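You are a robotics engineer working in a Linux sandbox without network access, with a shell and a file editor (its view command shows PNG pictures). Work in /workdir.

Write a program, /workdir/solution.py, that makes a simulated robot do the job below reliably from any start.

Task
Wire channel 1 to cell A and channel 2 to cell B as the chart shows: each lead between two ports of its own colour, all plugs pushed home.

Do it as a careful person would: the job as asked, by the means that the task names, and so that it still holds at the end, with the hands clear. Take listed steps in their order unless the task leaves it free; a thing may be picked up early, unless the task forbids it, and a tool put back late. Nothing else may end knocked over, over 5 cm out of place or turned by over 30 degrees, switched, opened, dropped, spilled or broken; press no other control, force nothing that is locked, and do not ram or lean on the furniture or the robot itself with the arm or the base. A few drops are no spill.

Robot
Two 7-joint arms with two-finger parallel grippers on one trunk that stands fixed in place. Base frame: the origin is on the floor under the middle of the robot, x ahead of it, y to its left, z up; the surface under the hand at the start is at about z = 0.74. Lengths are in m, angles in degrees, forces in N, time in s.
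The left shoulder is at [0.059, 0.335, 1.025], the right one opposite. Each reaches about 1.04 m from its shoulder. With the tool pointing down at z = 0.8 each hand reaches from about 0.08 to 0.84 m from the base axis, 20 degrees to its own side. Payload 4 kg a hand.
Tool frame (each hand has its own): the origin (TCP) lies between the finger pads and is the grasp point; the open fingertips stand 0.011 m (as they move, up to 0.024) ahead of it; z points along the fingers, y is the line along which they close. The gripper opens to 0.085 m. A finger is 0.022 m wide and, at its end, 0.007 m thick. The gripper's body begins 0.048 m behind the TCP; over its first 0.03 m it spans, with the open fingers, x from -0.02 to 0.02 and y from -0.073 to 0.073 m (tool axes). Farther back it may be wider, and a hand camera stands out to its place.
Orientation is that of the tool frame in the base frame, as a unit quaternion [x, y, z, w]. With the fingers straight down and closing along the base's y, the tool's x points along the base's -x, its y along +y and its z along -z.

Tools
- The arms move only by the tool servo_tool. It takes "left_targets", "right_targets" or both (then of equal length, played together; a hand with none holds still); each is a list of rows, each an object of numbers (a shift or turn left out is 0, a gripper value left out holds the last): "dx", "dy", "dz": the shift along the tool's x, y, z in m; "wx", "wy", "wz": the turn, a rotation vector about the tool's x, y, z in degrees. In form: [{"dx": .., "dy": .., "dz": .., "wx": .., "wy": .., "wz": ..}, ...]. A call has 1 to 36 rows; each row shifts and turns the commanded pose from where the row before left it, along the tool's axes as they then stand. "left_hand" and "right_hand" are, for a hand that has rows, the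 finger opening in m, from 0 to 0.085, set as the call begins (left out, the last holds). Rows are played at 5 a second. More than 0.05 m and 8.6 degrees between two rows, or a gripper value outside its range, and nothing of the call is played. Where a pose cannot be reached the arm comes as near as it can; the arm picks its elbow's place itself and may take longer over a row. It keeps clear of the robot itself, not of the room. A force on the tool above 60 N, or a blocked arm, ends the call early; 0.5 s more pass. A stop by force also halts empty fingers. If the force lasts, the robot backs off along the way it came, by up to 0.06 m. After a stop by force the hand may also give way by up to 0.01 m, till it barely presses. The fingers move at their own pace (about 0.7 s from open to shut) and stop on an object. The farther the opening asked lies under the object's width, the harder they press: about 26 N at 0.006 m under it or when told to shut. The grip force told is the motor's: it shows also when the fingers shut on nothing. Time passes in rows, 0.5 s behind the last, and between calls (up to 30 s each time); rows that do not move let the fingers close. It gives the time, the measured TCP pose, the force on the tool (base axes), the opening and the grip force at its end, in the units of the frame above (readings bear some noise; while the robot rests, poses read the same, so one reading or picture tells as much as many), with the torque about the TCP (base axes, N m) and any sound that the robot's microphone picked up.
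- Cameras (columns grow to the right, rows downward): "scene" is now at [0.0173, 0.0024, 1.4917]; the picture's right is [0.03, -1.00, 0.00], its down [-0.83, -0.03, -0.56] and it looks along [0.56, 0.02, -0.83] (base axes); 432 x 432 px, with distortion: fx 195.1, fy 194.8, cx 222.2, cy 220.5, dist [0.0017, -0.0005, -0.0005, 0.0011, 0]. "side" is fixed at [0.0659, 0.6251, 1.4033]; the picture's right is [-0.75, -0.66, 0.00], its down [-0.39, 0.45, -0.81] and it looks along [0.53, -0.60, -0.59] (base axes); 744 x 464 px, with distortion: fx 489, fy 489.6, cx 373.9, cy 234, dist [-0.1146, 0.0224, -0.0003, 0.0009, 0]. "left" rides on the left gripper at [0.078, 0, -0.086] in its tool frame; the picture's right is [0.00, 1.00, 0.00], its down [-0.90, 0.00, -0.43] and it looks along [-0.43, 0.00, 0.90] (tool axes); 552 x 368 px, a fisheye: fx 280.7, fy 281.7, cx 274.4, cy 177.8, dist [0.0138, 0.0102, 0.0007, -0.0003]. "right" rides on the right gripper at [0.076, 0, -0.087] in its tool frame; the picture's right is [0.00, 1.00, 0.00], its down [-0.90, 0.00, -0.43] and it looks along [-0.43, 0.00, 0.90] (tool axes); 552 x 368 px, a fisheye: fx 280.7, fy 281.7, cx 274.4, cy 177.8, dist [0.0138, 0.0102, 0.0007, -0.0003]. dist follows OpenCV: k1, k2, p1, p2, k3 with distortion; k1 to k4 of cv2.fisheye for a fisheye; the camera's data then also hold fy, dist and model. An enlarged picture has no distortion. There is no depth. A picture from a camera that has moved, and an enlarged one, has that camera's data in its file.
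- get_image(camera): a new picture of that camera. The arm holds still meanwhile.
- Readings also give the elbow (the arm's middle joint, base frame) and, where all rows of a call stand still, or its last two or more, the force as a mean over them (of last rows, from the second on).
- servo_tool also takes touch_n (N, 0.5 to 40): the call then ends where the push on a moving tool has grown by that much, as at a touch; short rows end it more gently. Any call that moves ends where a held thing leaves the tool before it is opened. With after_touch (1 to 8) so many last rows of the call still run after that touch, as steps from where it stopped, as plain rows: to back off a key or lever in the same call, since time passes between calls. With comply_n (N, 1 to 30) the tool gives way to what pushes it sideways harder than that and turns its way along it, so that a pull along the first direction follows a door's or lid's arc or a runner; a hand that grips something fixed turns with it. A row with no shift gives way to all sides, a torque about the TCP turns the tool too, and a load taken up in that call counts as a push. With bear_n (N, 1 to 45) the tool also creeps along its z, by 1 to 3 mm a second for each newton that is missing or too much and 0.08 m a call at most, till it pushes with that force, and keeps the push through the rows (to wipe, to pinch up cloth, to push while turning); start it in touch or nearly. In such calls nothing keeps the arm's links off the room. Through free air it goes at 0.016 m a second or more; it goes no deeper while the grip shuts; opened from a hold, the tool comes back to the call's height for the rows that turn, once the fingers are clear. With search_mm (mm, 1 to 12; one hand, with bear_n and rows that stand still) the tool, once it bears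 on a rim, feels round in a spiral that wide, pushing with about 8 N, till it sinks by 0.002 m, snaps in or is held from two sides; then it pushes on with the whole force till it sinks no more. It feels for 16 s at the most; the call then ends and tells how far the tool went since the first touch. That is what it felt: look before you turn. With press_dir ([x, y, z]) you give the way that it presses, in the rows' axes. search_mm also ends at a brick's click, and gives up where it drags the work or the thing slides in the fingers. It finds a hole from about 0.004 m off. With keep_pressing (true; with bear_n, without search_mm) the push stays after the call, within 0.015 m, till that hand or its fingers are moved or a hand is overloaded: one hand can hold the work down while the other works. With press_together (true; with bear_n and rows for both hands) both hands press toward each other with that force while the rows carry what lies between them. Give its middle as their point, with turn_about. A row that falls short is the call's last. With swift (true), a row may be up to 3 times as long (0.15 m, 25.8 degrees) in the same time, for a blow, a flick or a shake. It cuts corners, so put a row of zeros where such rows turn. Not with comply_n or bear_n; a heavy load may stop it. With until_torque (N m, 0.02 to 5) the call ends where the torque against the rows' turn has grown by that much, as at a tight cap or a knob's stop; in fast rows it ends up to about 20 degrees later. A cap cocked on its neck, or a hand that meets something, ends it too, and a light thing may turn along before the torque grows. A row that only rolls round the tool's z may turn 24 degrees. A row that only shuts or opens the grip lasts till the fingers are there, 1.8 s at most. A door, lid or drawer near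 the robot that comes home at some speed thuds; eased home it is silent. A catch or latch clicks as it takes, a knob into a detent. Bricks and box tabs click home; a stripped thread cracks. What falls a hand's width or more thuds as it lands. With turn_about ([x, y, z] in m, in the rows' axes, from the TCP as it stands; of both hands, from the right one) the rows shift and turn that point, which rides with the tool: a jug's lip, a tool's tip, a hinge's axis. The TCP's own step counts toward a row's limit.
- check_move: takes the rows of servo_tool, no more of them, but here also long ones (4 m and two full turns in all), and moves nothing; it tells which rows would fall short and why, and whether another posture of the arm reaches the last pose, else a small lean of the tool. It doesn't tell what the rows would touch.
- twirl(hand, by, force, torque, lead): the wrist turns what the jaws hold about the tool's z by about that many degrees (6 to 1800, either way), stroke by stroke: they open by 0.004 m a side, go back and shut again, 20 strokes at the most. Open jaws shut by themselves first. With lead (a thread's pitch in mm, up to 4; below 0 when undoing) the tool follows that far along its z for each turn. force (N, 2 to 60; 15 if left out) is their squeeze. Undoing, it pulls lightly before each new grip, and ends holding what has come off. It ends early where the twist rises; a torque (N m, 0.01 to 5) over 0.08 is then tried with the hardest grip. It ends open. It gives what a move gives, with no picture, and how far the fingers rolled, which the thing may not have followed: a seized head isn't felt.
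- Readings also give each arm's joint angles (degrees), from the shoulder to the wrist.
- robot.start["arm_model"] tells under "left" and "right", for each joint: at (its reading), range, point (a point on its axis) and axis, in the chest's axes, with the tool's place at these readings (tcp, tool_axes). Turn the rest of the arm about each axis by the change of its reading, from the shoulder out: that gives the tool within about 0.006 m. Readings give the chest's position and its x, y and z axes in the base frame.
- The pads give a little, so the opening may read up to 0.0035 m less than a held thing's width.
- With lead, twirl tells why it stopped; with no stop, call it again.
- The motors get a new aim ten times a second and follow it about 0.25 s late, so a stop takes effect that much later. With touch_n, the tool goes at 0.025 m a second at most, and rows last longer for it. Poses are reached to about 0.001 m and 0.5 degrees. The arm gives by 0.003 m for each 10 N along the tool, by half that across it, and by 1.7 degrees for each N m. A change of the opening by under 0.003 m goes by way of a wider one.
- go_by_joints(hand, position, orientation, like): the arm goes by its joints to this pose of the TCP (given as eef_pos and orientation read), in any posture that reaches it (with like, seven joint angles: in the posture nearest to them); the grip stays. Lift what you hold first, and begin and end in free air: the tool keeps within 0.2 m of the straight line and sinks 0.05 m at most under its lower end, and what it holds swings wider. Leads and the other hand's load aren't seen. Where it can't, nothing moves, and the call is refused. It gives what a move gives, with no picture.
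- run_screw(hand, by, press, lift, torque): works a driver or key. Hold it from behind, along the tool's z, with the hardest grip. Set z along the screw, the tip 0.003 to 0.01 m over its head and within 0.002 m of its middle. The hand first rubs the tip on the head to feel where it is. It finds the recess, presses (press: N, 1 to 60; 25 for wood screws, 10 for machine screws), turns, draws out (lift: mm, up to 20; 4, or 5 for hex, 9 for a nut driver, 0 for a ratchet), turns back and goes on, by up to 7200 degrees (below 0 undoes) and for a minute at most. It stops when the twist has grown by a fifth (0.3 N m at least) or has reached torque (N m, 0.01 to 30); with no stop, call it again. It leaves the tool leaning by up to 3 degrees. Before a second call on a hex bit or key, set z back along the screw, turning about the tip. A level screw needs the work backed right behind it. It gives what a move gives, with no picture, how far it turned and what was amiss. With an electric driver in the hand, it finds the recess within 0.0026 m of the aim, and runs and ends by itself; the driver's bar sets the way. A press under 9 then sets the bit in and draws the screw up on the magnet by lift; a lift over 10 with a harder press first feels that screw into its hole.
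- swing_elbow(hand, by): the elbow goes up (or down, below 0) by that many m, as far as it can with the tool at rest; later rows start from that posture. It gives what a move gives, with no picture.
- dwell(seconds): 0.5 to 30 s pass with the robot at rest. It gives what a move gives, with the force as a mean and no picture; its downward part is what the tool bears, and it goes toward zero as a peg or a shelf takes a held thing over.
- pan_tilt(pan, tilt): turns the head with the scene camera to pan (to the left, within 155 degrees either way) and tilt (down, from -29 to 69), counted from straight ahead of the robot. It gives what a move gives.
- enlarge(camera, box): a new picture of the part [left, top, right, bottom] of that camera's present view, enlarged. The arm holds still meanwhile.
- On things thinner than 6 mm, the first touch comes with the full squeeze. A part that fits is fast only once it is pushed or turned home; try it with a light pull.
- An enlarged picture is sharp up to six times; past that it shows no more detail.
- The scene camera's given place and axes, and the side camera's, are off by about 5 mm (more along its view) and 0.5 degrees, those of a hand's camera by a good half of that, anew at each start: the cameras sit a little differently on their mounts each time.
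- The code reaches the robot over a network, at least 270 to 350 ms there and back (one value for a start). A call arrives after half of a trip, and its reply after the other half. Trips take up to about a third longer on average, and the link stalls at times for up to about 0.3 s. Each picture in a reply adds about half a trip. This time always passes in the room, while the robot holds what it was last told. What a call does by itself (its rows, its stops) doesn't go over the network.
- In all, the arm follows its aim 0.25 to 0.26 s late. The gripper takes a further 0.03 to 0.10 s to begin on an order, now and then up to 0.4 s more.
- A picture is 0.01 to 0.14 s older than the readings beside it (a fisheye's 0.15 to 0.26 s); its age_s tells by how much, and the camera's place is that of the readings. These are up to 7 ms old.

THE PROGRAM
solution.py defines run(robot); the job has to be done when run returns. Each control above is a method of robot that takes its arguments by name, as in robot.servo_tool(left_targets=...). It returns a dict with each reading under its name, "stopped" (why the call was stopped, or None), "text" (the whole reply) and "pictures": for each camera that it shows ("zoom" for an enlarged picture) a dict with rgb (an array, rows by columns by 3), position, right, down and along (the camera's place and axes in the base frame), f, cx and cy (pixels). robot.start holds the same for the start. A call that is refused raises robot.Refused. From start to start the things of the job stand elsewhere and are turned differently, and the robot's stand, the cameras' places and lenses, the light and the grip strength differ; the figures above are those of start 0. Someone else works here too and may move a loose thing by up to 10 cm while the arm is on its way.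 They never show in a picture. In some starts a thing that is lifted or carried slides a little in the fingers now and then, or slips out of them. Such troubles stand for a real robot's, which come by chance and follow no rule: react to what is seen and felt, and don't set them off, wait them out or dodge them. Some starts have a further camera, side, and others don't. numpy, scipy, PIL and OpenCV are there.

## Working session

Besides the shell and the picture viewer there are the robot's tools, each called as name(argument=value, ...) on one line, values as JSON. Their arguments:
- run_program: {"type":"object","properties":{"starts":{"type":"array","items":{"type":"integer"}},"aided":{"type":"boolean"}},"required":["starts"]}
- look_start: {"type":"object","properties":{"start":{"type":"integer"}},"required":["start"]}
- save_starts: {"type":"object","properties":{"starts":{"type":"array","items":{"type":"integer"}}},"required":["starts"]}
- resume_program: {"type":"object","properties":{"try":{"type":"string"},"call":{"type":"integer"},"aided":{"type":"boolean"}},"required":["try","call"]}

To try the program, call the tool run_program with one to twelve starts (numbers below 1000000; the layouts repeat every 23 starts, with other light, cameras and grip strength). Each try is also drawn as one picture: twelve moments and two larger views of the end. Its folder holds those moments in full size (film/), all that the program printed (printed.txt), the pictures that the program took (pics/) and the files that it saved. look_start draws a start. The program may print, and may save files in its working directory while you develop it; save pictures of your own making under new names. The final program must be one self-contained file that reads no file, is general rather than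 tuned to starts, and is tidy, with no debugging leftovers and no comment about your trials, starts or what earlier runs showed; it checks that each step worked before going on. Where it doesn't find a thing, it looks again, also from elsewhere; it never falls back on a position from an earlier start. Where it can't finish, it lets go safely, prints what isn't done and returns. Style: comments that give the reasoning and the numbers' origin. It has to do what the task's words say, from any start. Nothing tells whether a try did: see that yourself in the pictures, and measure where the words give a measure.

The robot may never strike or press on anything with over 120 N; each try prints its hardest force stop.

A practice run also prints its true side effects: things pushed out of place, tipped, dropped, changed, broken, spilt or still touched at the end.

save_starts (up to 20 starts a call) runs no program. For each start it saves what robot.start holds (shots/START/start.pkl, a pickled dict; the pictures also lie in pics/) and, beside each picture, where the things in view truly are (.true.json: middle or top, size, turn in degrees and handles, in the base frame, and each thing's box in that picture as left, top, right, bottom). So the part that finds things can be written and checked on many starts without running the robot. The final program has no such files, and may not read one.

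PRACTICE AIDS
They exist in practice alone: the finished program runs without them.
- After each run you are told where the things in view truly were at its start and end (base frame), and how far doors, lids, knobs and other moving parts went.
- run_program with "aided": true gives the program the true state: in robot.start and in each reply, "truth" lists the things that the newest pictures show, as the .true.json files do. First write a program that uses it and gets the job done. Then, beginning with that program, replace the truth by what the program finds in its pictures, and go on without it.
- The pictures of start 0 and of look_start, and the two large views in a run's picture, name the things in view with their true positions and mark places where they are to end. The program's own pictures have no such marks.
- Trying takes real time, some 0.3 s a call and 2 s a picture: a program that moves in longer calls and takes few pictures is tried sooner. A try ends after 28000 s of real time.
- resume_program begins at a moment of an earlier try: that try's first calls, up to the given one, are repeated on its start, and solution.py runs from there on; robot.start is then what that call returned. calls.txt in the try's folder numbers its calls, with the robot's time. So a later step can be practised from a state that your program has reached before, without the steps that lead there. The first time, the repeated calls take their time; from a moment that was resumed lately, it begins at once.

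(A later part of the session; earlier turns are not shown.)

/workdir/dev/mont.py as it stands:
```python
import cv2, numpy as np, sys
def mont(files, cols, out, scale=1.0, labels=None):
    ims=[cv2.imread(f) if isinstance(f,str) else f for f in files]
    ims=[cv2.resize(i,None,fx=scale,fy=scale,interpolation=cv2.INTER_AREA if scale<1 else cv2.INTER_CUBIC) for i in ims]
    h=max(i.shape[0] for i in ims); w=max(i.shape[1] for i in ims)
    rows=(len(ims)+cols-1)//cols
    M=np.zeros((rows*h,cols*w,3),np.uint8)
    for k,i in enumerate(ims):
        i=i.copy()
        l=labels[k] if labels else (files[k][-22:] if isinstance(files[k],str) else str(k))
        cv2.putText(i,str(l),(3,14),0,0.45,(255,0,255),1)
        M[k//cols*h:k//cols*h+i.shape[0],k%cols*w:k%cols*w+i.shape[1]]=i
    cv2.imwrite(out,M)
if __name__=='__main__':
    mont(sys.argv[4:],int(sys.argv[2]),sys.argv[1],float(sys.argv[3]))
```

```bash
cd /workdir/dev; cat p1_base.py p4_grasp.py
```

```text
"""Wires channel 1 to cell A and channel 2 to cell B with six banana patch leads.

The chart joins WE to WE (red), RE to RE (green) and CE to CE (yellow). Seen from the robot the
ports stand in one row: cell A, channel 1, channel 2, cell B. The left hand serves the left six
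ports and the right hand the right six.

The program measures the ports, and with them how each hand camera sits on its mount. Then, for
every plug, it surveys the table anew in stereo, follows the cables to see which plugs belong
together, chooses a plug and a free grasp, and feels the plug into its port until it snaps home.
Lengths are in metres, angles in degrees, forces in newtons.
"""
import itertools
from dataclasses import dataclass

import cv2
import numpy as np
from scipy.ndimage import median_filter
from scipy.optimize import least_squares
from scipy.spatial.transform import Rotation

HANDS = ("left", "right")
SIDE = {"left": 1, "right": -1}
UP = np.array([0.0, 0.0, 1.0])

# The equipment, measured in close pictures.
TABLE_Z = 0.74
BENCH_DEPTH = 0.30
PORT_Z = TABLE_Z + 0.045
BOX_TOP_Z = TABLE_Z + 0.097
CELL_TOP_Z = TABLE_Z + 0.135
RING_RADIUS = 0.009
PORT_PITCH = 0.042
# Middles of the four port triples, to the left of the row's middle; only a guide for finding them.
TRIPLE_OFFSETS = np.array([0.2325, 0.0755, -0.0755, -0.2325])
PLUG_WIDTH = 0.012
BODY_LENGTH = 0.030
PIN_LENGTH = 0.018
SLEEVE_LENGTH = 0.010
CABLE_RADIUS = 0.0018
CABLE_LENGTH = 0.345
LYING_Z = TABLE_Z + PLUG_WIDTH / 2
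# From the middle of a plug's body to the tip of its pin, and back to where its cable starts.
TIP_AHEAD = BODY_LENGTH / 2 + PIN_LENGTH
TAIL_BEHIND = BODY_LENGTH / 2 + SLEEVE_LENGTH

# After white balance: hue, its tolerance, and the saturation of a pixel that the colour half
# covers on the pale bench. Brass pins count as yellow.
HUES = {"red": (1, 17, 0.30), "green": (145, 30, 0.18), "yellow": (45, 13, 0.32)}
COLOURS = tuple(HUES)

# The hand: nominal camera place in the tool frame, its lean from the tool's z, and how far the
# nearly shut fingertips stand ahead of the TCP.
CAMERA_IN_TOOL = np.array([0.077, 0.0, -0.0866])
CAMERA_LEAN = 25.5
FINGER_AHEAD = 0.024
FINGER_WIDTH = 0.022
WIDE_OPEN = 0.085

# Parts of a hand camera's picture. Enlarged pictures are sharper and free of distortion.
WIDE_BOX = [96, 0, 456, 240]
HOVER_BOX = [176, 50, 376, 250]
GRIP_BOX = [211, 160, 341, 290]


def unit(vector):
    return vector / np.linalg.norm(vector, axis=-1, keepdims=True)


def rot(axis, degrees):
    return Rotation.from_euler(axis, degrees, degrees=True).as_matrix()


def heading(yaw):
    return np.array([np.cos(np.radians(yaw)), np.sin(np.radians(yaw)), 0.0])


def yaw_of(direction):
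    return float(np.degrees(np.arctan2(direction[1], direction[0])))


def wrap(degrees):
    return (degrees + 180) % 360 - 180


def tool_axes(yaw, tilt):
    """The tool pointing down, leant by `tilt` so that the fingers point a little toward `yaw`."""
    return rot("z", yaw) @ rot("y", 180 - tilt)


def camera_pose(place, axes):
    """The tool pose that puts the hand camera at `place`."""
    return place - axes @ CAMERA_IN_TOOL, axes


class GiveUp(Exception):
    """The job cannot go on; the message says why."""


# ------------------------------------------------------------------------------------ pictures

class View:
    """An enlarged picture of a hand camera: pinhole geometry and colour classes."""

    def __init__(self, picture, white, mount):
        rgb = np.asarray(picture["rgb"], np.float32)
        self.focal = float(picture["f"])
        self.centre = np.array([picture["cx"], picture["cy"]], float)
        self.told_origin = np.array(picture["position"], float)
        told = np.array([picture["right"], picture["down"], picture["along"]], float).T
        self.told_axes = Rotation.from_matrix(told).as_matrix()
        self.remount(mount)

        if white is None:
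            # The bench is the brightest grey thing in a wide picture, so it shows the colour cast.
            darkest = rgb.min(axis=2)
            white = np.median(rgb[darkest >= np.percentile(darkest, 80)], axis=0)
        self.white = white
        balanced = cv2.GaussianBlur(rgb, (0, 0), 0.6) / white
        hue, saturation, self.value = cv2.split(cv2.cvtColor(balanced, cv2.COLOR_RGB2HSV))
        self.chroma = saturation * self.value
        # Dark pixels have a noisy hue, so a colour also needs some chroma.
        lit = np.clip((self.chroma - 0.04) / 0.04, 0, 1)
        self.cover = {colour: lit * (np.abs(wrap(hue - middle)) < spread) * np.clip(saturation / half - 0.5, 0, 1)
                      for colour, (middle, spread, half) in HUES.items()}

    def remount(self, mount):
        """Corrects the told pose by a shift and a rotation vector, both in the camera's axes."""
        self.origin = self.told_origin + self.told_axes @ mount[:3]
        self.axes = self.told_axes @ Rotation.from_rotvec(mount[3:]).as_matrix()

    def project(self, points):
        local = (points - self.origin) @ self.axes
        return local[..., :2] / np.maximum(local[..., 2:], 1e-3) * self.focal + self.centre

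    def scale(self, points):
        """Pixels per metre at points."""
        return self.focal / np.maximum((points - self.origin) @ self.axes[:, 2], 1e-3)

    def ray(self, pixel):
        return unit(self.axes @ np.append((pixel - self.centre) / self.focal, 1.0))

    def shows(self, point, margin=0):
        pixel = self.project(point)
        return bool(np.all(pixel > margin) and np.all(pixel < np.array(self.value.shape[::-1]) - margin))

    def rectify(self, image, corner, right, down, size):
        """Resamples `image` on the world grid corner + column * right + row * down."""
        lens = np.array([[self.focal, 0, self.centre[0]], [0, self.focal, self.centre[1]], [0, 0, 1]])
        homography = lens @ self.axes.T @ np.column_stack([right, down, corner - self.origin])
        return cv2.warpPerspective(image, homography, size, flags=cv2.INTER_LINEAR | cv2.WARP_INVERSE_MAP)


# -------------------------------------------------------------------------------------- motion

def rows_along(pose, waypoints, counts):
    """Servo rows that lead from `pose` through the waypoints, each leg in `count` equal rows."""
    place, axes = pose
    rows = []
    for (goal, goal_axes), count in zip(waypoints, counts):
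        shift = (goal - place) / count
        turn = Rotation.from_matrix(axes.T @ goal_axes).as_rotvec(degrees=True) / count
        for _ in range(count):
            values = np.concatenate([axes.T @ shift, turn])
            rows.append(dict(zip(("dx", "dy", "dz", "wx", "wy", "wz"), map(float, values))))
            axes = axes @ Rotation.from_rotvec(turn, degrees=True).as_matrix()
        place = goal
    return rows


def row_counts(pose, waypoints, step):
    """Rows needed for each leg; 7 degrees a row stays under the servo's limit of 8.6."""
    counts = []
    for (place, axes), (goal, goal_axes) in zip([pose] + waypoints, waypoints):
        angle = np.degrees(Rotation.from_matrix(axes.T @ goal_axes).magnitude())
        counts.append(int(max(1, np.ceil(np.linalg.norm(goal - place) / step), np.ceil(angle / 7))))
    return counts


class Rig:
    """The robot's hands and their cameras."""

    STILL = {"dx": 0.0}
    MOST_ROWS = 36

    def __init__(self, robot):
        self.robot = robot
        self.reading = robot.start
        self.white = dict.fromkeys(HANDS)
        self.mount = {hand: np.zeros(6) for hand in HANDS}

    def pose(self, hand):
        return (np.array(self.reading[hand + "_eef_pos"]),
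                Rotation.from_quat(self.reading[hand + "_orientation"]).as_matrix())

    def force(self, hand):
        return np.array(self.reading[hand + "_wrist_force"])

    def opening(self, hand):
        return self.reading[hand + "_gripper_width"]

    def servo(self, rows, **options):
        """Plays rows ({hand: rows}), in several calls if need be. False if it was stopped."""
        for first in range(0, len(next(iter(rows.values()))), self.MOST_ROWS):
            targets = {hand + "_targets": part[first:first + self.MOST_ROWS] for hand, part in rows.items()}
            self.reading = self.robot.servo_tool(**targets, **options)
            if self.reading["stopped"]:
                return False
        return True

    def move(self, paths, step=0.04, grip=None, rest=1, **options):
        """Leads hands through waypoints ({hand: [(place, axes), ...]}, of equal number) together."""
        counts = np.max([row_counts(self.pose(hand), path, step) for hand, path in paths.items()], axis=0)
        rows = {hand: rows_along(self.pose(hand), path, counts) + [self.STILL] * rest
                for hand, path in paths.items()}
        if grip is not None:
            options.update({hand + "_hand": grip for hand in paths})
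        return self.servo(rows, **options)

    def settle(self, hand, goal, within):
        """Joint friction leaves a move up to 2 mm short; small extra moves take that out."""
        for _ in range(3):
            if np.linalg.norm(self.pose(hand)[0] - goal[0]) > within:
                self.move({hand: [goal]})

    def grip(self, hand, opening):
        self.servo({hand: [self.STILL]}, **{hand + "_hand": opening})

    def look(self, hand, box):
        picture = self.robot.enlarge(camera=hand, box=box)["pictures"]["zoom"]
        view = View(picture, self.white[hand], self.mount[hand])
        self.white[hand] = view.white
        return view


# -------------------------------------------------------------------------------------- grasps

# The hand's outline, by distance behind the fingertips: half its width along the tool's x, and
# how far it stands out beyond the finger opening along y.
HULL_DEPTHS = (0.0, 0.010, 0.020, 0.036, 0.040, 0.070, 0.098, 0.102, 0.20)
HULL_X = (0.011, 0.011, 0.011, 0.011, 0.020, 0.020, 0.020, 0.040, 0.045)
HULL_Y = (0.007, 0.007, 0.013, 0.018, 0.022, 0.042, 0.055, 0.055, 0.055)
# Leant by 18 degrees the hand clears the boxes' top edge by 1 cm with the plug pushed home. The
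# other tilts serve near the robot, where the elbow is at its limit, and under seated plugs.
TILTS = (18, 10, 28)
# The fingers' middle along the plug: 3 mm behind the body's middle keeps them 7 mm off the face.
GRIP_AT = -0.003
WORK_OPEN = 0.026


def hand_outline(opening):
    """Points on the edges of the hand and its camera, from the fingertips, in the tool's axes."""
    depths = np.arange(0, 0.2, 0.008)
    half_x, half_y = np.interp(depths, HULL_DEPTHS, HULL_X), np.interp(depths, HULL_DEPTHS, HULL_Y) + opening / 2
    edges = [np.column_stack([x * half_x, y * half_y, -depths]) for x in (-1, 1) for y in (-1, 1)]
    camera = CAMERA_IN_TOOL - FINGER_AHEAD * UP + 0.025 * np.array(list(itertools.product((-1, 1), repeat=3)))
    return np.concatenate(edges + [camera])


HAND_OUTLINE = hand_outline(WORK_OPEN)


def room_from_boxes(row, tips, axes):
    """Clearance between the hand and the boxes; the cells' caps stand 12 mm behind the faces."""
    points = tips + HAND_OUTLINE @ axes.T
    before = row.before(points)
    return np.minimum(np.maximum(before, points[:, 2] - BOX_TOP_Z),
                      np.maximum(before + 0.012, points[:, 2] - CELL_TOP_Z)).min()


def room_from(balls, tips, axes, opening, whole=False):
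    """Clearance between balls (rows of x, y, z, radius) and a hand that has come along its z.

    Unless `whole`, only the fingertips' way counts: the fingers' slanted backs brush cables aside.
    """
    x, y, z = ((balls[:, :3] - tips) @ axes).T
    half_x, beyond = (np.interp(-z * whole, HULL_DEPTHS, sizes) for sizes in (HULL_X, HULL_Y))
    # The descent is by touch, so under the fingertips 2 mm less room will do.
    gaps = np.max([np.abs(x) - half_x, np.abs(y) - opening / 2 - beyond, z + 0.002], axis=0) - balls[:, 3]
    return gaps.min(initial=1.0)


def balls_of(plug):
    along = np.arange(-TAIL_BEHIND, TIP_AHEAD, 0.004)
    radii = np.where(np.abs(along) < BODY_LENGTH / 2 - 0.002, PLUG_WIDTH / 2, np.where(along > 0, 0.002, 0.0035))
    return np.column_stack([plug.along(along), radii])


class Surroundings:
    """The things near a plug, as balls: cables, loose plugs, and seated plugs, which do not yield."""

    def __init__(self, scene, plug):
        def near(parts):
            balls = np.concatenate([np.zeros((0, 4))] + parts)
            return balls[np.linalg.norm(balls[:, :3] - plug.place, axis=1) < 0.12]

        # Each plug brings its half of the cable; the plug's own first 7 cm pass between the fingers.
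        cables = [other.cable[14 * (other is plug):len(other.cable) // 2 + 1]
                  for other in scene.plugs if other.cable is not None] + [scene.strays]
        others = [other for other in scene.plugs if other is not plug]
        self.row = scene.row
        self.loose = near([balls_of(other) for other in others if not other.port])
        self.hard = near([balls_of(other) for other in others if other.port])
        self.soft = near([np.column_stack([points, np.full(len(points), CABLE_RADIUS)]) for points in cables] + [self.loose])

    def hard_room(self, tips, axes, opening):
        return min(room_from(self.hard, tips, axes, opening, whole=True), room_from_boxes(self.row, tips, axes) - 0.002)


@dataclass
class Grasp:
    """A way to a plug. The fingertips come down on `path[0]` and then follow the path."""
    plug: Plug
    axes: np.ndarray
    opening: float
    path: list
    cost: float
    back: float = 0.0

    def pose(self, tips, raised=0.0):
        return tips - (FINGER_AHEAD + raised) * self.axes[:, 2], self.axes


def grasp_styles():
    """Ways to grasp, with what each costs in itself, the plainest first.

    A cable that got between the fingers would be dragged along with the plug. So where one lies in
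    the way, the fingers come down beside the plug (`aside`) or farther along the lead (`station`)
    and push the cable off as they move in. With `lift` they stay above cables on the bench.
    """
    styles = [(abs(along - GRIP_AT) / 0.006 + lift / 0.002 + (WORK_OPEN - opening) / 0.006
               + (2 + abs(aside) / 0.02) * (aside != 0) + (3 + abs(station) / 0.02) * (station != 0),
               along, lift, opening, aside, station)
              for along, lift, opening, aside, station in itertools.product(
                  (GRIP_AT, 0.0, -0.008, -0.013), (0.0, 0.003), (WORK_OPEN, 0.020),
                  (0.0, -0.012, 0.012, -0.02, 0.02, -0.028, 0.028, -0.037, 0.037),
                  (0.0, -0.014, -0.028, -0.045, 0.016, 0.03, 0.046))
              if not (lift and station)]
    return sorted(styles)


GRASP_STYLES = grasp_styles()


def plan_grasp(plug, around, tilt, failed):
    """The cheapest grasp at a tilt. `failed` lists places where the fingers came down in vain."""
    def shortage(room):
        """One unit of cost for each millimetre under the 3 that the survey may be off, three under 0."""
        return (max(0.003 - room, 0) + 2 * max(-room, 0)) / 0.001

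    level = plug_axes(plug.yaw, plug.pitch)
    forward, left = level[:, 0], level[:, 1]
    axes = level @ tool_axes(0, tilt)
    corner = FINGER_WIDTH / 2 * abs(axes[2, 0])

    def tips_at(along, lift):
        # The fingertips' lowest corner goes to 1 mm above the plug's underside, and above the bench.
        height = 0.001 + lift - PLUG_WIDTH / 2 + FINGER_WIDTH / 2 * np.sin(np.radians(tilt))
        tips = plug.place + level @ [along, 0, height]
        return tips + max(TABLE_Z + 0.001 + corner - tips[2], 0) * UP

    best = None
    for cost, along, lift, opening, aside, station in GRASP_STYLES:
        if best and cost >= best.cost:
            break
        final, stop = tips_at(along, lift), tips_at(along + station, lift)
        path = [stop]
        if aside:
            # Going sideways, the fingertips pass 2.5 mm over whichever part of the lead is there.
            top = np.interp(along + station, (-0.04, -0.035, -0.028, -0.026, 0.026, 0.028, 0.043, 0.046),
                            (0.0036, 0.009, 0.0096, 0.012, 0.012, 0.008, 0.008, -0.0015))
            over = stop + max(top + 0.0015 - lift, 0) * UP
            path = [over + aside * left, over, stop]
        cost += shortage(room_from(around.soft, path[0], axes, opening))
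        cost += 4 * sum(np.linalg.norm(path[0] - place) < 0.007 for place in failed)
        if best and cost >= best.cost:
            continue
        if aside:
            # Only what is well above the fingertips has been pushed away.
            low = around.soft[around.soft[:, 2] < path[0][2] + 0.003]
            cost += shortage(room_from(low, stop, axes, opening))
        if station:
            path.append(final)
            cost += 3 * (room_from(around.loose, final, axes, opening) < 0)
        cost += 2 * max(shortage(around.hard_room(tips, axes, opening)) for tips in path)
        if not best or cost < best.cost:
            best = Grasp(plug, axes, opening, path, cost, back=0.025 * (station < 0))
    best.cost += abs(tilt - TILTS[0]) / 16
    # Before it is lifted, the plug is drawn back from under whatever is above its pin.
    for balls, most in ((around.soft, 0.03), (around.hard, 0.06)):
        x, y, z = ((balls[:, :3] - plug.place) @ level).T
        above = (np.abs(y) < 0.012) & (z > 0.002) & (x > -0.01)
        best.back = max(best.back, min(TIP_AHEAD + 0.007 - x[above].min(initial=1.0), most))
    return best
```

```bash
cd /workdir/dev; cat p3_scene.py; cat rec.py load.py t9.py t11.py
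```

```text
# --------------------------------------------------------------------------------------- plugs

@dataclass(eq=False)
class Plug:
    """`place` is the middle of the body; the axes' x runs along the pin."""
    colour: str
    place: np.ndarray
    axes: np.ndarray
    misfit: float = 0.0
    port: Port = None
    cable: np.ndarray = None
    partner: "Plug" = None

    @property
    def yaw(self):
        return yaw_of(self.axes[:, 0])

    @property
    def pitch(self):
        """Above 0 with the pin pointing down."""
        return float(-np.degrees(np.arcsin(self.axes[2, 0])))

    def along(self, distance):
        return self.place + np.multiply.outer(distance, self.axes[:, 0])

    def gap(self, port):
        """How far the body's front is from a port's face."""
        return (port.place - self.along(BODY_LENGTH / 2)) @ port.inward


def plug_axes(yaw, pitch=0.0):
    return rot("z", yaw) @ rot("y", pitch)


def plug_at(port, gap=0.0):
    return Plug(port.colour, port.place - (BODY_LENGTH / 2 + gap) * port.inward, plug_axes(yaw_of(port.inward)))


# The parts of a plug, each the convex hull of some balls: (centres, radii).
EDGE_RADIUS = 0.0018
BODY = (np.array(list(itertools.product((-1, 1), repeat=3)))
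        * (np.array([BODY_LENGTH, PLUG_WIDTH, PLUG_WIDTH]) / 2 - EDGE_RADIUS), np.full(8, EDGE_RADIUS))
SLEEVE = (np.array([[-BODY_LENGTH / 2, 0, 0], [0.001 - TAIL_BEHIND, 0, 0]]), np.array([0.0036, 0.0024]))
STUB = (np.array([[-TAIL_BEHIND, 0, 0], [-TAIL_BEHIND - 0.012, 0, 0]]), np.full(2, CABLE_RADIUS))
PIN = (np.array([[BODY_LENGTH / 2, 0, 0], [TIP_AHEAD - 0.002, 0, 0]]), np.full(2, 0.002))
PLASTIC = (BODY, SLEEVE, STUB)
COMPASS = np.array([heading(angle)[:2] for angle in range(0, 360, 30)])
# A port's ring and the plug's mirror image in the glossy face, as a part of the plug that is home.
RING = (np.array([[BODY_LENGTH / 2 + depth, *(RING_RADIUS * way)] for depth in (0, 0.04) for way in COMPASS]),
        np.zeros(2 * len(COMPASS)))
# Misfits: a plug in plain view stays under the first, a thing that is no plug is over the second.
CLEAN, DOUBTFUL = 0.15, 0.5


def outside(view, pixels, plug, parts):
    """How far pixels (columns of x, y, 1) lie outside the outline of some parts; below 0 inside it."""
    gaps = []
    for centres, radii in parts:
        centres = plug.place + centres @ plug.axes.T
        spots = view.project(centres)
        corners = spots[cv2.convexHull(np.float32(spots), returnPoints=False).ravel()]
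        edges = unit(corners[np.arange(len(corners)) - 1] - corners + 1e-9)[:, ::-1] * [1, -1]
        normals = np.concatenate([edges, -edges, COMPASS])
        reach = (normals @ spots.T + radii * view.scale(centres)).max(axis=1)
        gaps.append((np.float32(np.column_stack([normals, -reach])) @ pixels).max(axis=0))
    return np.min(gaps, axis=0)


class Outline:
    """The pixels round a plug in one view, for comparing with the outline that a pose gives."""

    MARGIN = 0.005

    def __init__(self, view, plug, known=()):
        """`known` lists other things of the plug's colour, as (plug, parts)."""
        self.view = view
        scale = view.scale(plug.place)
        spots = view.project(plug.along(np.array([-TAIL_BEHIND, TIP_AHEAD])))
        # About 0.8 mm between samples is as fine as the fit needs, whatever the picture's scale.
        self.stride = max(1, int(round(0.0008 * scale)))
        reach = (self.MARGIN + PLUG_WIDTH) * scale
        low = np.maximum(spots.min(axis=0) - reach, 0).astype(int)
        high = np.minimum(spots.max(axis=0) + reach, view.value.shape[::-1]).astype(int)
        pixels = np.mgrid[low[0]:high[0]:self.stride, low[1]:high[1]:self.stride, 1:2].reshape(3, -1)
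        pixels = pixels[:, outside(view, pixels, plug, (BODY, SLEEVE, PIN)) < self.MARGIN * scale]
        self.pixels, at = np.ascontiguousarray(pixels, np.float32), (pixels[1], pixels[0])
        self.own = view.cover[plug.colour][at]
        self.others = sum(view.cover[colour][at] for colour in COLOURS if colour != plug.colour)
        self.bench = np.clip((view.value[at] - 0.6) / 0.2, 0, 1) * (1 - self.own - self.others)
        self.known = np.minimum(sum(self.inside(*thing) for thing in known), self.own)
        self.body_area = BODY_LENGTH * PLUG_WIDTH * (scale / self.stride) ** 2
        # Next to a yellow plug its brass pin may or may not pass for plastic.
        self.pin_doubt = float(plug.colour == "yellow")

    def inside(self, plug, parts):
        return np.clip(0.5 - outside(self.view, self.pixels, plug, parts) / (2.0 * self.stride), 0, 1)

    def misses(self, plug):
        plastic = self.inside(plug, PLASTIC)
        pin = np.minimum(self.inside(plug, [PIN]), 1 - plastic)
        expected = np.maximum(plastic + pin * self.own * self.pin_doubt, self.known)
        # Another colour may be a cable lying across the plug, so it says nothing either way.
        return np.concatenate([(expected - self.own) * (1 - self.others), pin * self.bench])


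def fit_plug(views, guess, shifts, turns=(0, 0, 0), known=()):
    """Moves `guess` until its outline matches the views.

    `shifts` are the vectors along which it may plausibly move, `turns` the degrees by which it may
    turn about its own x, y, z. The result's misfit is the mismatched area as a share of the body's.
    """
    outlines = [Outline(view, guess, known) for view in views]
    ways = np.array([[*shift, 0, 0, 0] for shift in shifts] + [[0, 0, 0, *turn] for turn in np.diag(turns) if turn.any()])

    def posed(x):
        change = x @ ways
        turn = Rotation.from_rotvec(change[3:], degrees=True).as_matrix()
        return Plug(guess.colour, guess.place + change[:3], guess.axes @ turn)

    def misses(x):
        plug = posed(x)
        return np.concatenate([outline.misses(plug) for outline in outlines] + [x])

    def slopes(x):
        here = misses(x)
        return np.column_stack([(misses(x + step) - here) / 0.02 for step in 0.02 * np.eye(len(x))])

    fit = least_squares(misses, np.zeros(len(ways)), slopes, max_nfev=10, ftol=0.02)
    plug = posed(fit.x)
    plug.misfit = float(np.sum(fit.fun[:-len(ways)] ** 2) / sum(outline.body_area for outline in outlines))
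    return plug


def best_fit(fits):
    """The first clean one of some fits, else the best."""
    tried = []
    for fit in fits:
        if fit.misfit < CLEAN:
            return fit
        tried.append(fit)
    return min(tried, key=lambda fit: fit.misfit)


def plug_pattern(yaw, grain):
    """A plug seen from above on a map whose rows run back and whose columns run to the right.

    Its product with a colour's map is 1 on a clean plug and under 0.4 on cables.
    """
    reach = int(0.045 / grain)
    back, right = np.mgrid[-reach:reach + 1, -reach:reach + 1] * grain
    cos, sin = heading(yaw)[:2]
    along, across = -back * cos - right * sin, np.abs(back * sin - right * cos)
    lengthwise = np.abs(along) < BODY_LENGTH / 2
    zones = ((0.9, lengthwise & (across < PLUG_WIDTH / 2)),
             (0.1, (along < -BODY_LENGTH / 2) & (along > -0.042) & (across < CABLE_RADIUS)),
             (-0.3, lengthwise & (np.abs(across - 0.009) < 0.002)),
             (-0.2, (np.abs(np.abs(along) - 0.021) < 0.004) & (np.abs(across - 0.006) < 0.002)))
    return np.float32(sum(weight * zone / zone.sum() for weight, zone in zones))


# --------------------------------------------------------------------------------------- scene

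class Scene:
    """What lies in front of the boxes: coloured voxels, the plugs, and the cables that join them."""

    GRAIN = 0.00125
    DEPTH, HALF_WIDTH = 0.38, 0.45
    # The layers start under the bench, so that the middle of a lying cable's smear is its height.
    LAYERS = np.arange(TABLE_Z - 0.009, TABLE_Z + 0.075, 0.003)

    def __init__(self, row, views, ports):
        self.row, self.views = row, views
        self.carve()
        self.plugs = [plug for port in ports if (plug := self.plug_in(port))]
        for colour in COLOURS:
            self.find_loose(colour)
            self.pair(colour)
        self.strays = np.concatenate([self.unexplained(colour) for colour in COLOURS])

    def cell(self, points):
        """(row, column) on the maps."""
        return np.stack([self.row.before(points), self.HALF_WIDTH - self.row.left(points)], -1) / self.GRAIN

    def point(self, line, column, z):
        return self.row.at(line * self.GRAIN, self.HALF_WIDTH - column * self.GRAIN, z)

    def read(self, image, points):
        cells = np.clip(np.rint(self.cell(points)).astype(int), 0, np.array(image.shape) - 1)
        return image[cells[..., 0], cells[..., 1]]

    def blank(self, image, points, radius):
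        """Clears a line through some points from a map."""
        corners = np.int32(np.rint(self.cell(points))[:, ::-1])
        cv2.polylines(image, [corners], False, 0, int(2 * radius / self.GRAIN))

    def blank_plug(self, image, plug, radius):
        self.blank(image, plug.along(np.array([-0.018, 0.018])), radius)

    def coloured(self, colour):
        return [plug for plug in self.plugs if plug.colour == colour]

    def carve(self):
        """Keeps the voxels that two views see in one colour and no view sees as bare."""
        size = (int(2 * self.HALF_WIDTH / self.GRAIN), int(self.DEPTH / self.GRAIN))
        right, back = self.GRAIN * heading(self.row.yaw - 90), -self.GRAIN * heading(self.row.yaw)
        evidence = []
        for view in self.views:
            covers = [view.cover[colour] for colour in COLOURS]
            bare = np.clip(1 - sum(covers), 0, 1)
            # From 4.5 degrees under the camera's axis on, dark things may be its own fingers.
            fingers = np.s_[int(view.centre[1] + 0.08 * view.focal):]
            bare[fingers] *= view.value[fingers] > 0.6
            evidence.append(np.uint8(np.dstack(covers + [bare]) * 32))
        voxels = []
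        for z in self.LAYERS:
            votes = np.array(cv2.split(sum(view.rectify(image, self.point(0, 0, z), right, back, size)
                                           for view, image in zip(self.views, evidence))))
            most = votes[:3].max(axis=0)
            voxels.append((votes[:3] == most) & (most > 48) & (votes[3] < 8 + most // 4))
        voxels = np.array(voxels)
        # The rings on the faces are not things on the bench.
        voxels[:, :, :int(0.004 / self.GRAIN)] = False
        counts = voxels.sum(axis=0, dtype=np.uint8)
        heights = sum(z * layer for z, layer in zip(np.float32(self.LAYERS), voxels)) / np.maximum(counts, 1)
        # A patch that holds a 36 mm square is a label or the like, and no lead.
        square = np.ones((int(0.036 / self.GRAIN),) * 2, np.uint8)
        for count in counts:
            count[cv2.dilate(cv2.erode(count, square), square, iterations=2) > 0] = 0
        self.maps = dict(zip(COLOURS, np.float32(counts > 0)))
        self.heights = dict(zip(COLOURS, np.maximum(heights, TABLE_Z + CABLE_RADIUS)))

    def views_of(self, place):
        """The three views that look most nearly straight down on a place."""
        views = [view for view in self.views if view.shows(place, 20)]
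        return sorted(views, key=lambda view: np.linalg.norm((view.origin - place)[:2]))[:3]

    def plug_in(self, port):
        """The plug whose pin is in a port, or None."""
        home = plug_at(port)
        body = home.along(np.linspace(-0.024, 0.004, 15))
        if np.mean(self.read(self.heights[port.colour], body) > PORT_Z - 0.018) < 0.4:
            return None
        views = self.views_of(home.place)
        plug = best_fit(fit_plug(views, plug_at(port, gap), 0.004 * np.eye(3), known=[(home, [RING])]) for gap in (0.0, 0.01))
        off = plug.axes.T @ (plug.place - home.place)
        if plug.misfit > DOUBTFUL or np.abs(off[1:]).max() > 0.005 or plug.gap(port) > PIN_LENGTH - 0.003:
            return None
        plug.port = port
        return plug

    def find_loose(self, colour):
        own = self.maps[colour].copy()
        seated = self.coloured(colour)
        for plug in seated:
            self.blank_plug(own, plug, 0.008)
        # A cable of another colour may cover part of a plug: count it as half.
        image = np.maximum(own, 0.5 * np.max([self.maps[other] for other in COLOURS if other != colour], axis=0))
        yaws = np.arange(0, 360, 10)
        patterns = np.array([plug_pattern(yaw, self.GRAIN) for yaw in yaws])
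        cells = np.argwhere(cv2.blur(own, (7, 7)) > 0.62)
        windows = np.lib.stride_tricks.sliding_window_view(np.pad(image, patterns.shape[1] // 2), patterns.shape[1:])
        scores = np.concatenate([np.tensordot(windows[part[:, 0], part[:, 1]], patterns, axes=([1, 2], [1, 2]))
                                 for part in np.array_split(cells, 1 + len(cells) // 1000)])
        wanted = max(4 - len(seated), 0)
        found = []
        for _ in range(wanted + 5):
            if not scores.size or scores.max() < 0.45 or sum(plug.misfit < CLEAN for plug in found) == wanted:
                break
            index, turn = np.unravel_index(scores.argmax(), scores.shape)
            line, column = cells[index]
            z = np.median(self.heights[colour][max(line - 2, 0):line + 3, max(column - 2, 0):column + 3])
            guess = Plug(colour, self.point(line, column, max(z, LYING_Z)), plug_axes(self.row.yaw + yaws[turn]))
            plug = self.fit_any_way(guess, seated + found)
            if plug.misfit < 2 * DOUBTFUL and all(np.linalg.norm(plug.place - other.place) > 0.009 for other in seated + found):
                found.append(plug)
            untried = np.ones(own.shape, np.float32)
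            self.blank_plug(untried, plug, 0.007)
            self.blank_plug(untried, guess, 0.004)
            scores[untried[cells[:, 0], cells[:, 1]] == 0] = 0
        # Plugs that lie side by side spoil each other's fit until both are known.
        for index, plug in enumerate(found):
            if plug.misfit > CLEAN and any(np.linalg.norm(plug.place - other.place) < 0.03 for other in found[index + 1:]):
                found[index] = self.fit_any_way(plug, seated + found[:index] + found[index + 1:])
        found = sorted((plug for plug in found if plug.misfit < DOUBTFUL), key=lambda plug: plug.misfit)
        self.plugs += found[:wanted]

    def fit_any_way(self, guess, others):
        """The map hardly tells a plug's front from its back, or its pitch; the views do."""
        views = self.views_of(guess.place)
        if len(views) < 2:
            return Plug(guess.colour, guess.place, guess.axes, misfit=np.inf)
        known = [(other, PLASTIC) for other in others if np.linalg.norm(other.place - guess.place) < 0.06]
        # Most plugs point toward the boxes, and only one that is off the bench can be steep.
        yaws = sorted((guess.yaw, guess.yaw + 180), key=lambda yaw: abs(wrap(yaw - self.row.yaw)))
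        pitches = (0, 35, -35) if guess.place[2] > LYING_Z + 0.005 else (0,)
        plug = best_fit(fit_plug(views, Plug(guess.colour, guess.place, plug_axes(yaw, pitch)),
                                 np.diag([0.005, 0.005, 0.008]), (15, 10, 10), known)
                        for pitch, yaw in itertools.product(pitches, yaws))
        # The bench tells the height of a plug that lies flat better than the pictures do.
        if plug.place[2] < LYING_Z + 0.001 and abs(plug.pitch) < 4:
            plug.place[2], plug.axes = LYING_Z, plug_axes(plug.yaw)
        return plug

    def pair(self, colour):
        """Joins the plugs of one colour two and two, by the cables that run between them."""
        plugs = self.coloured(colour)
        own = self.maps[colour].copy()
        for plug in plugs:
            self.blank_plug(own, plug, 0.006)
        gap = cv2.distanceTransform(np.uint8(own == 0), cv2.DIST_L2, 3) * self.GRAIN
        covered = np.max(list(self.maps.values()), axis=0) > 0
        # Cost of a step: none on the cable's middle, a little where something else may hide it.
        cost = np.minimum(0.2 * (1 - cv2.blur(own, (3, 3))) + np.minimum(gap / 0.003, 1.5), np.where(covered, 0.5, 9))
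        # Near the robot a loop may leave the pictures or hang over the bench's edge.
        unseen = np.s_[int(BENCH_DEPTH / self.GRAIN):]
        cost[unseen] = np.minimum(cost[unseen], 0.4)
        routes = {}
        for plug in plugs:
            for other, route in self.follow(plug, [other for other in plugs if other is not plug], cost).items():
                routes[plug, other] = route
        best = (0.0, ())
        for order in itertools.permutations(plugs):
            pairs = [pair for pair in zip(order[::2], order[1::2]) if pair in routes and routes[pair][0] < 30]
            gain = sum(30 - routes[pair][0] for pair in pairs)
            if gain > best[0]:
                best = (gain, pairs)
        for first, second in best[1]:
            cable = routes[first, second][1]
            seen = self.read(self.maps[colour], cable) > 0
            steps = np.arange(len(cable))
            if seen.any():
                # Where cables cross, ghost voxels give single wrong heights.
                heights = median_filter(self.read(self.heights[colour], cable[seen]), 7, mode="nearest")
                cable[:, 2] = np.interp(steps, steps[seen], heights)
            first.partner, first.cable, second.partner, second.cable = second, cable, first, cable[::-1]
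        rest = [plug for plug in plugs if not plug.partner]
        if len(plugs) == 4 and len(rest) == 2:
            rest[0].partner, rest[1].partner = rest[::-1]

    def follow(self, plug, others, cost):
        """Beam search along the cable. For each plug that it reaches: (cost, points on the way)."""
        step = 0.005
        turns = np.radians([0, -5, 5, -11, 11, -20, 20, -32, 32, -50, 50])
        paths = plug.along(np.array([[-TAIL_BEHIND]]))
        angles, costs = np.radians([plug.yaw + 180]), np.zeros(1)
        routes = {}
        for count in range(1, int(1.12 * CABLE_LENGTH / step)):
            parents = np.repeat(np.arange(len(paths)), len(turns))
            angles = np.add.outer(angles, turns).ravel()
            ways = np.column_stack([np.cos(angles), np.sin(angles), 0 * angles])
            ends = paths[parents, -1] + step * ways
            # Cables bend gently, so at a crossing the straight way on is the cheap one.
            costs = np.add.outer(costs, 2.5 * turns ** 2).ravel() + self.read(cost, ends)
            order = np.argsort(costs)
            states = np.column_stack([ends[order, :2] / 0.002, angles[order] / 0.12]).round() @ [1e8, 1e4, 1]
            keep = order[np.sort(np.unique(states, return_index=True)[1])[:300]]
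            paths = np.concatenate([paths[parents[keep]], ends[keep, None]], axis=1)
            angles, costs, ways = angles[keep], costs[keep], ways[keep]
            for other in others * (count * step > 0.7 * CABLE_LENGTH):
                miss = np.linalg.norm((paths[:, -1] - other.along(-TAIL_BEHIND))[:, :2], axis=1)
                # Seen from above a cable that rises to a port is up to a tenth shorter.
                total = costs + (max(abs(count * step / CABLE_LENGTH - 0.98) - 0.05, 0) / 0.03) ** 2
                total = np.where((miss < step) & (ways @ heading(other.yaw) > 0.6), total, np.inf)
                if total.min() < routes.get(other, (np.inf,))[0]:
                    routes[other] = (total.min(), paths[total.argmin()].copy())
        return routes

    def unexplained(self, colour):
        """Points of coloured patches that belong to no known plug or cable."""
        own = self.maps[colour].copy()
        own[:int(0.012 / self.GRAIN)] = 0
        for plug in self.coloured(colour):
            self.blank_plug(own, plug, 0.015)
            if plug.cable is not None:
                self.blank(own, plug.cable, 0.007)
        _, labels, stats, _ = cv2.connectedComponentsWithStats(np.uint8(own))
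        # Ghost voxels make specks of up to 30 cells.
        cells = np.argwhere((own > 0) & (stats[labels, cv2.CC_STAT_AREA] > 30))
        cells = cells[(cells % 2 == 0).all(axis=1)]
        return np.array([self.point(*cell, self.heights[colour][tuple(cell)]) for cell in cells]).reshape(-1, 3)


def survey_views(rig, row, shift):
    """Three views with each hand, set in a triangle so that cables of any direction get a height.

    `shift` moves the cameras back and to the left, for a second look from elsewhere.
    """
    stands = [(0.22, 0.11), (0.12, 0.0), (0.22, -0.11)]
    if sum(row.left(rig.pose(hand)[0]) for hand in HANDS) < 0:
        stands.reverse()
    views = []
    for before, left in np.add(stands, shift):
        z = TABLE_Z + 0.36
        # The ports come just above the fingertips, which leaves the rest of the picture to the bench.
        tilt = max(np.degrees(np.arctan2(before, z - PORT_Z)) - CAMERA_LEAN - 3, -3)
        axes = rot("z", row.yaw) @ rot("x", -100 * left) @ tool_axes(0, tilt)
        rig.move({hand: [camera_pose(row.at(before, 0.18 * SIDE[hand] + left, z), axes)] for hand in HANDS},
                 grip=WIDE_OPEN, rest=2)
        views += [rig.look(hand, WIDE_BOX) for hand in HANDS]
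    return views


_plain_run = run
_BGR = {'red': (40, 40, 220), 'green': (60, 160, 30), 'yellow': (30, 190, 230)}


def _draw(sc, k=1.25):
    im = np.full(sc.maps['red'].shape + (3,), 235, np.uint8)
    H = np.zeros(im.shape[:2])
    for c in sc.maps:
        m = (sc.maps[c] > 0) & (sc.heights[c] >= H); H[m] = sc.heights[c][m]
        im[m] = np.clip(np.array(_BGR[c]) * (1 - np.clip((sc.heights[c][m, None] - 0.745) / 0.09, 0, 0.6)), 0, 255)
    im = cv2.resize(im, None, fx=k, fy=k, interpolation=cv2.INTER_NEAREST)
    px = lambda p: ((sc.cell(p)[..., ::-1] + 0.5) * k).astype(np.int32)
    for p in sc.plugs:
        q = p.place + np.array([[.015, .006, 0], [.033, 0, 0], [.015, -.006, 0], [-.015, -.006, 0], [-.015, .006, 0]]) @ p.axes.T
        cv2.polylines(im, [px(q)], True, (255, 0, 0) if p.port is None else (255, 0, 255), 1)
        if p.cable is not None:
            for u in px(p.cable[::2]): cv2.circle(im, tuple(map(int, u)), 1, (0, 0, 0), -1)
    return im[:330, 80:-80]


def run(robot):
    import pickle, time, builtins
    log, scenes, notes = [], [], []

    class Rec:
        start = robot.start
        Refused = robot.Refused

        def __getattr__(self, name):
            def call(**kw):
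                t0 = (time.process_time(), time.time())
                out = getattr(robot, name)(**kw)
                small = dict(out)
                if "pictures" in small:
                    small["pictures"] = {c: {k: (cv2.imencode(".png", np.asarray(v))[1] if k == "rgb" else v) for k, v in p.items()} for c, p in out["pictures"].items()}
                log.append((name, kw, small, t0))
                return out
            return call

    init = Scene.__init__

    def recorded(self, *args):
        init(self, *args)
        cv2.imwrite("scene%02d.png" % len(scenes), _draw(self))
        globals()["print"]("S%d call %d plugs %d paired %d" % (len(scenes), len(log), len(self.plugs), sum(p.partner is not None for p in self.plugs)))
        open('notes.txt', 'w').write('\n'.join(notes) + '\n')
        scenes.append((len(log), len(self.views), [p.name for p in args[2]]))
    Scene.__init__ = recorded
    globals()["print"] = lambda *a: notes.append(" ".join(map(str, a)))
    try:
        _plain_run(Rec())
    finally:
        Scene.__init__ = init
        pickle.dump(({k: v for k, v in robot.start.items() if k != "pictures"}, log), open("log.pkl", "wb"))
        pickle.dump(scenes, open("scenes.pkl", "wb"))
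        open("notes.txt", "w").write("\n".join(notes) + "\n")
        builtins.print(notes[-1].replace('np.float64',''), len(scenes), "scenes", sum("!" in n for n in notes), "setbacks")
from replay import *
import types
from mont import mont
np.set_printoptions(linewidth=200,suppress=True)
S=types.ModuleType('S'); sys.modules['S']=S; exec(compile(''.join(open(f).read() for f in sorted(glob.glob('p[0-9]_*.py'))),'S','exec'),S.__dict__)
import os
def context(d):
    """row, ports, rig (mounts, whites) of a recorded run, using the present code"""
    f=d+'/ctx.pkl'; r=Replay(d); rig=S.Rig(r)
    if not os.path.exists(f):
        row,ports=S.find_ports(rig); pickle.dump(((row.middle,row.yaw),[tuple(vars(p).values()) for p in ports],rig.mount,rig.white),open(f,'wb'))
    row,ports,rig.mount,rig.white=pickle.load(open(f,'rb'))
    return r,rig,S.Row(*row),[S.Port(*p) for p in ports]
def view_at(r,rig,i):
    h=r.log[i][1]['camera']; return S.View(r.out(i)['pictures']['zoom'],rig.white[h],rig.mount[h])
def scene_args(d,k,ctx=None):
    r,rig,row,ports=ctx or context(d)
    i,n,names=pickle.load(open(d+'/scenes.pkl','rb'))[k]
    idx=[j for j in range(i) if r.log[j][0]=='enlarge'][-n:]
    return row,[view_at(r,rig,j) for j in idx],ports
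from load import *
ims=[]
for a in sys.argv[1:]:
    d,ks=a.split(':'); d='../runs/'+d; ctx=context(d)
    for k in map(int,ks.split(',')):
        args=scene_args(d,k,ctx); t=time.time(); sc=S.Scene(*args); dt=time.time()-t
        print(a,k,'%.1fs'%dt,len(sc.plugs),sum(p.cable is not None for p in sc.plugs),'strays',len(sc.strays),'loose',[round(p.misfit,2) for p in sc.plugs if not p.port],'seated',[(round(p.misfit,2),round(float(p.gap(p.port))*1000,1)) for p in sc.plugs if p.port])
        im=draw(S,sc,1.25)
        for u in ((sc.cell(sc.strays)[:,::-1]+.5)*1.25).astype(int): im[u[1],u[0]]=(255,255,0)
        ims.append(im[:330,80:-80])
mont(ims,3,'m.png',0.85)
from load import *
for a in sys.argv[1:]:
    d,ks=a.split(':'); d='../runs/'+d; ctx=context(d)
    for k in map(int,ks.split(',')):
        args=scene_args(d,k,ctx); t=time.time(); sc=S.Scene(*args); t1=time.time(); M=S.ranked_moves(sc,ctx[3],[]); print(a,k,'%.1f %.1f'%(t1-t,time.time()-t1))
        for cost,plug,port in M:
            G=[S.plan_grasp(plug,S.Surroundings(sc,plug),t,[]) for t in S.TILTS]; g=min(G,key=lambda g:g.cost)
            print('  ',port.name,round(cost,1),(np.array([sc.row.before(plug.place),sc.row.left(plug.place)])*1000).round(),round(plug.yaw),np.round([g.cost for g in G],1),g.opening,(plug.axes.T@(g.path[0]-plug.place)*1000).round(),(plug.axes.T@(g.path[-1]-plug.place)*1000).round(),round(g.back,3))
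```

```bash
cd /workdir/dev; cat p2_ports.py | head -70; sed -n '70,125p' ../runs/010_start0/notes.txt | cut -c1-200; python3 mont.py m.png 3 0.85 ../runs/010_start0/scene00.png ../runs/010_start0/scene09.png ../runs/010_start0/scene1[0-3].png
```

```text
# --------------------------------------------------------------------------------------- ports

@dataclass(eq=False)
class Port:
    name: str
    hand: str
    colour: str
    place: np.ndarray
    inward: np.ndarray


@dataclass
class Row:
    """The line of the ports: its middle and the direction into the boxes."""
    middle: np.ndarray
    yaw: float

    def at(self, before, left, z):
        """The point that lies `before` the boxes' faces and `left` of the row's middle."""
        place = self.middle - before * heading(self.yaw) + left * heading(self.yaw + 90)
        return np.array([place[0], place[1], z])

    def before(self, points):
        return (self.middle - points) @ heading(self.yaw)

    def left(self, points):
        return (points - self.middle) @ heading(self.yaw + 90)

    def rest_pose(self, hand):
        """High up and out to the hand's own side, clear of the other hand's work."""
        return self.at(0.18, 0.42 * SIDE[hand], TABLE_Z + 0.29), tool_axes(self.yaw, 0)


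def triple(middle, yaw):
    """The three ports about a middle one, from left to right."""
    return middle + np.outer([PORT_PITCH, 0, -PORT_PITCH], heading(yaw + 90))


def ring_blobs(view):
    """Places at port height of coloured blobs that have a ring's size and a dark surround."""
    places = []
    for colour in COLOURS:
        count, labels, stats, centres = cv2.connectedComponentsWithStats(np.uint8(view.cover[colour] > 0.5))
        for label in range(1, count):
            left, top, wide, high, area = stats[label]
            ray = view.ray(centres[label])
            if ray[2] > -0.15:
                continue
            place = view.origin + ray * (PORT_Z - view.origin[2]) / ray[2]
            across = 2 * RING_RADIUS * view.scale(place)
            around = np.s_[max(top - 4, 0):top + high + 4, max(left - 4, 0):left + wide + 4]
            if (0.65 * across < max(wide, high) < 1.6 * across and area > 0.2 * across ** 2
                    and np.median(view.value[around][labels[around] != label]) < 0.6):
                places.append(place)
    return places


def fit_row(blobs):
    """The row of twelve ports that explains most blobs, and about how many ports it meets."""
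    offsets = np.add.outer(TRIPLE_OFFSETS, [PORT_PITCH, 0, -PORT_PITCH]).ravel()
    best = (None, 0.0)
    for first, second in itertools.combinations(blobs, 2):
        span = first - second
        if np.linalg.norm(span) < 0.15 or abs(span[0]) > abs(span[1]):
            continue
        left = unit(span) * np.sign(span[1])
        for offset in offsets:
            ports = first + np.outer(offsets - offset, left)
  ref [-0.  2.  0.] 0.07 own 0.94 others 0.0
  carried [ 0.  -0.1 -0.1] 0.012 None
  held [0.3 2.4 0.4] pitch -0.5 4.0 0.06
  in [19.5 -1.  -1. ] [0.0076, 0.0001, 0.0008] snap [-1.  -0.1 -1.3] 420.2
S9 call 256 plugs 12 paired 12
red port of channel 2 left from 0.083 -0.065 0.748 69 8 cost -3.0 0.0 tilt 10 open 0.026 entry [-3. -0. -2.] final [-3. -0. -2.] back 0.0
  hover [0.8 1.6 0. ] 0.2 0.04
  grip short 1.2 width 0.0126 [-0.9  0.1  0.6]
  ref [ 0.7  2.3 -0. ] 0.07 own 0.95 others 0.0
  carried [0.1 0.8 0.2] 0.0126 None
  held [-0.2  2.  -0.3] pitch -0.6 1.7 0.16
  in [18.7 -1.3 -2.9] [0.018, -0.001, 0.0002] snap [-1.2 -0.1  0.2] 462.2
S10 call 283 plugs 12 paired 12
yellow port of channel 1 left from 0.067 0.051 0.746 -36 0 cost 25.6 3.2 tilt 28 open 0.026 entry [ -3. -12.  14.] final [-3.  0.  0.] back 0.0
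  hover [-0.2  0.1  0. ] -0.2 0.04
  grip short -0.5 width 0.0121 [ 0.1 -0.7  0.5]
  ref [-0.4  1.1  0. ] 0.04 own 0.93 others 0.0
  carried [ 0.3 -0.6  0.1] 0.0121 None
  held [0.6 2.  1.1] pitch -3.0 2.5 0.17
  in [12.9 -1.4  2.3] [0.0126, -0.0024, 0.0043] None [-1.8  1.1 -1.8] 511.8
  in [18.5 -1.3 -1.3] [0.0065, 0.0005, 0.0009] snap [-0.5 -1.  -2.1] 530.3
S11 call 314 plugs 12 paired 12
yellow port of cell A left from 0.027 0.082 0.746 -37 0 cost 81.8 84.8 tilt 18 open 0.02 entry [-0. 12. 12.] final [0. 0. 1.] back 0.043
  hover [-0.3  0.2  0. ] -0.3 0.04
  ! the fingers met something on the way down
S12 call 330 plugs 12 paired 12
yellow port of cell A left from 0.025 0.081 0.746 -35 0 cost 84.9 87.9 tilt 18 open 0.02 entry [-3. 12. 12.] final [-3.  0.  1.] back 0.045
  hover [-1.   0.3  0. ] -1.3 0.04
  ! the fingers met something on the way down
S13 call 346 plugs 12 paired 12
yellow port of cell A left from 0.026 0.082 0.746 -36 0 cost 89.5 92.5 tilt 18 open 0.02 entry [-3. 12. 12.] final [-3. -0.  1.] back 0.044
  hover [-0.4  0.1  0. ] -0.0 0.04
  ! the fingers met something on the way down
S14 call 362 plugs 12 paired 12
yellow port of cell A left from 0.026 0.081 0.746 -35 0 cost 93.8 96.8 tilt 18 open 0.02 entry [-3. 12. 12.] final [-3.  0.  1.] back 0.044
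  hover [-0.7  0.1  0. ] -1.3 0.04
  ! the fingers met something on the way down
S15 call 377 plugs 12 paired 12
yellow port of cell A left from 0.026 0.081 0.746 -36 0 cost 92.0 95.0 tilt 18 open 0.02 entry [ -3. -37.  12.] final [-3.  0.  1.] back 0.044
  hover [-0.8  0.4  0. ] -1.2 0.04
  ! the fingers met something on the way down
S16 call 394 plugs 12 paired 12
yellow port of cell A left from 0.025 0.082 0.746 -37 0 cost 88.3 91.3 tilt 18 open 0.02 entry [0. 0. 1.] final [0. 0. 1.] back 0.044
  hover [-0.4  0.2  0. ] -0.6 0.04
  ! the fingers met something on the way down
seated [np.float64(0.1), np.float64(0.1), np.float64(0.3), np.float64(-0.9), np.float64(-0.0), np.float64(0.2), np.float64(0.3), np.float64(0.4), np.float64(-0.4), np.float64(0.6), np.float64(-0.4)]
```

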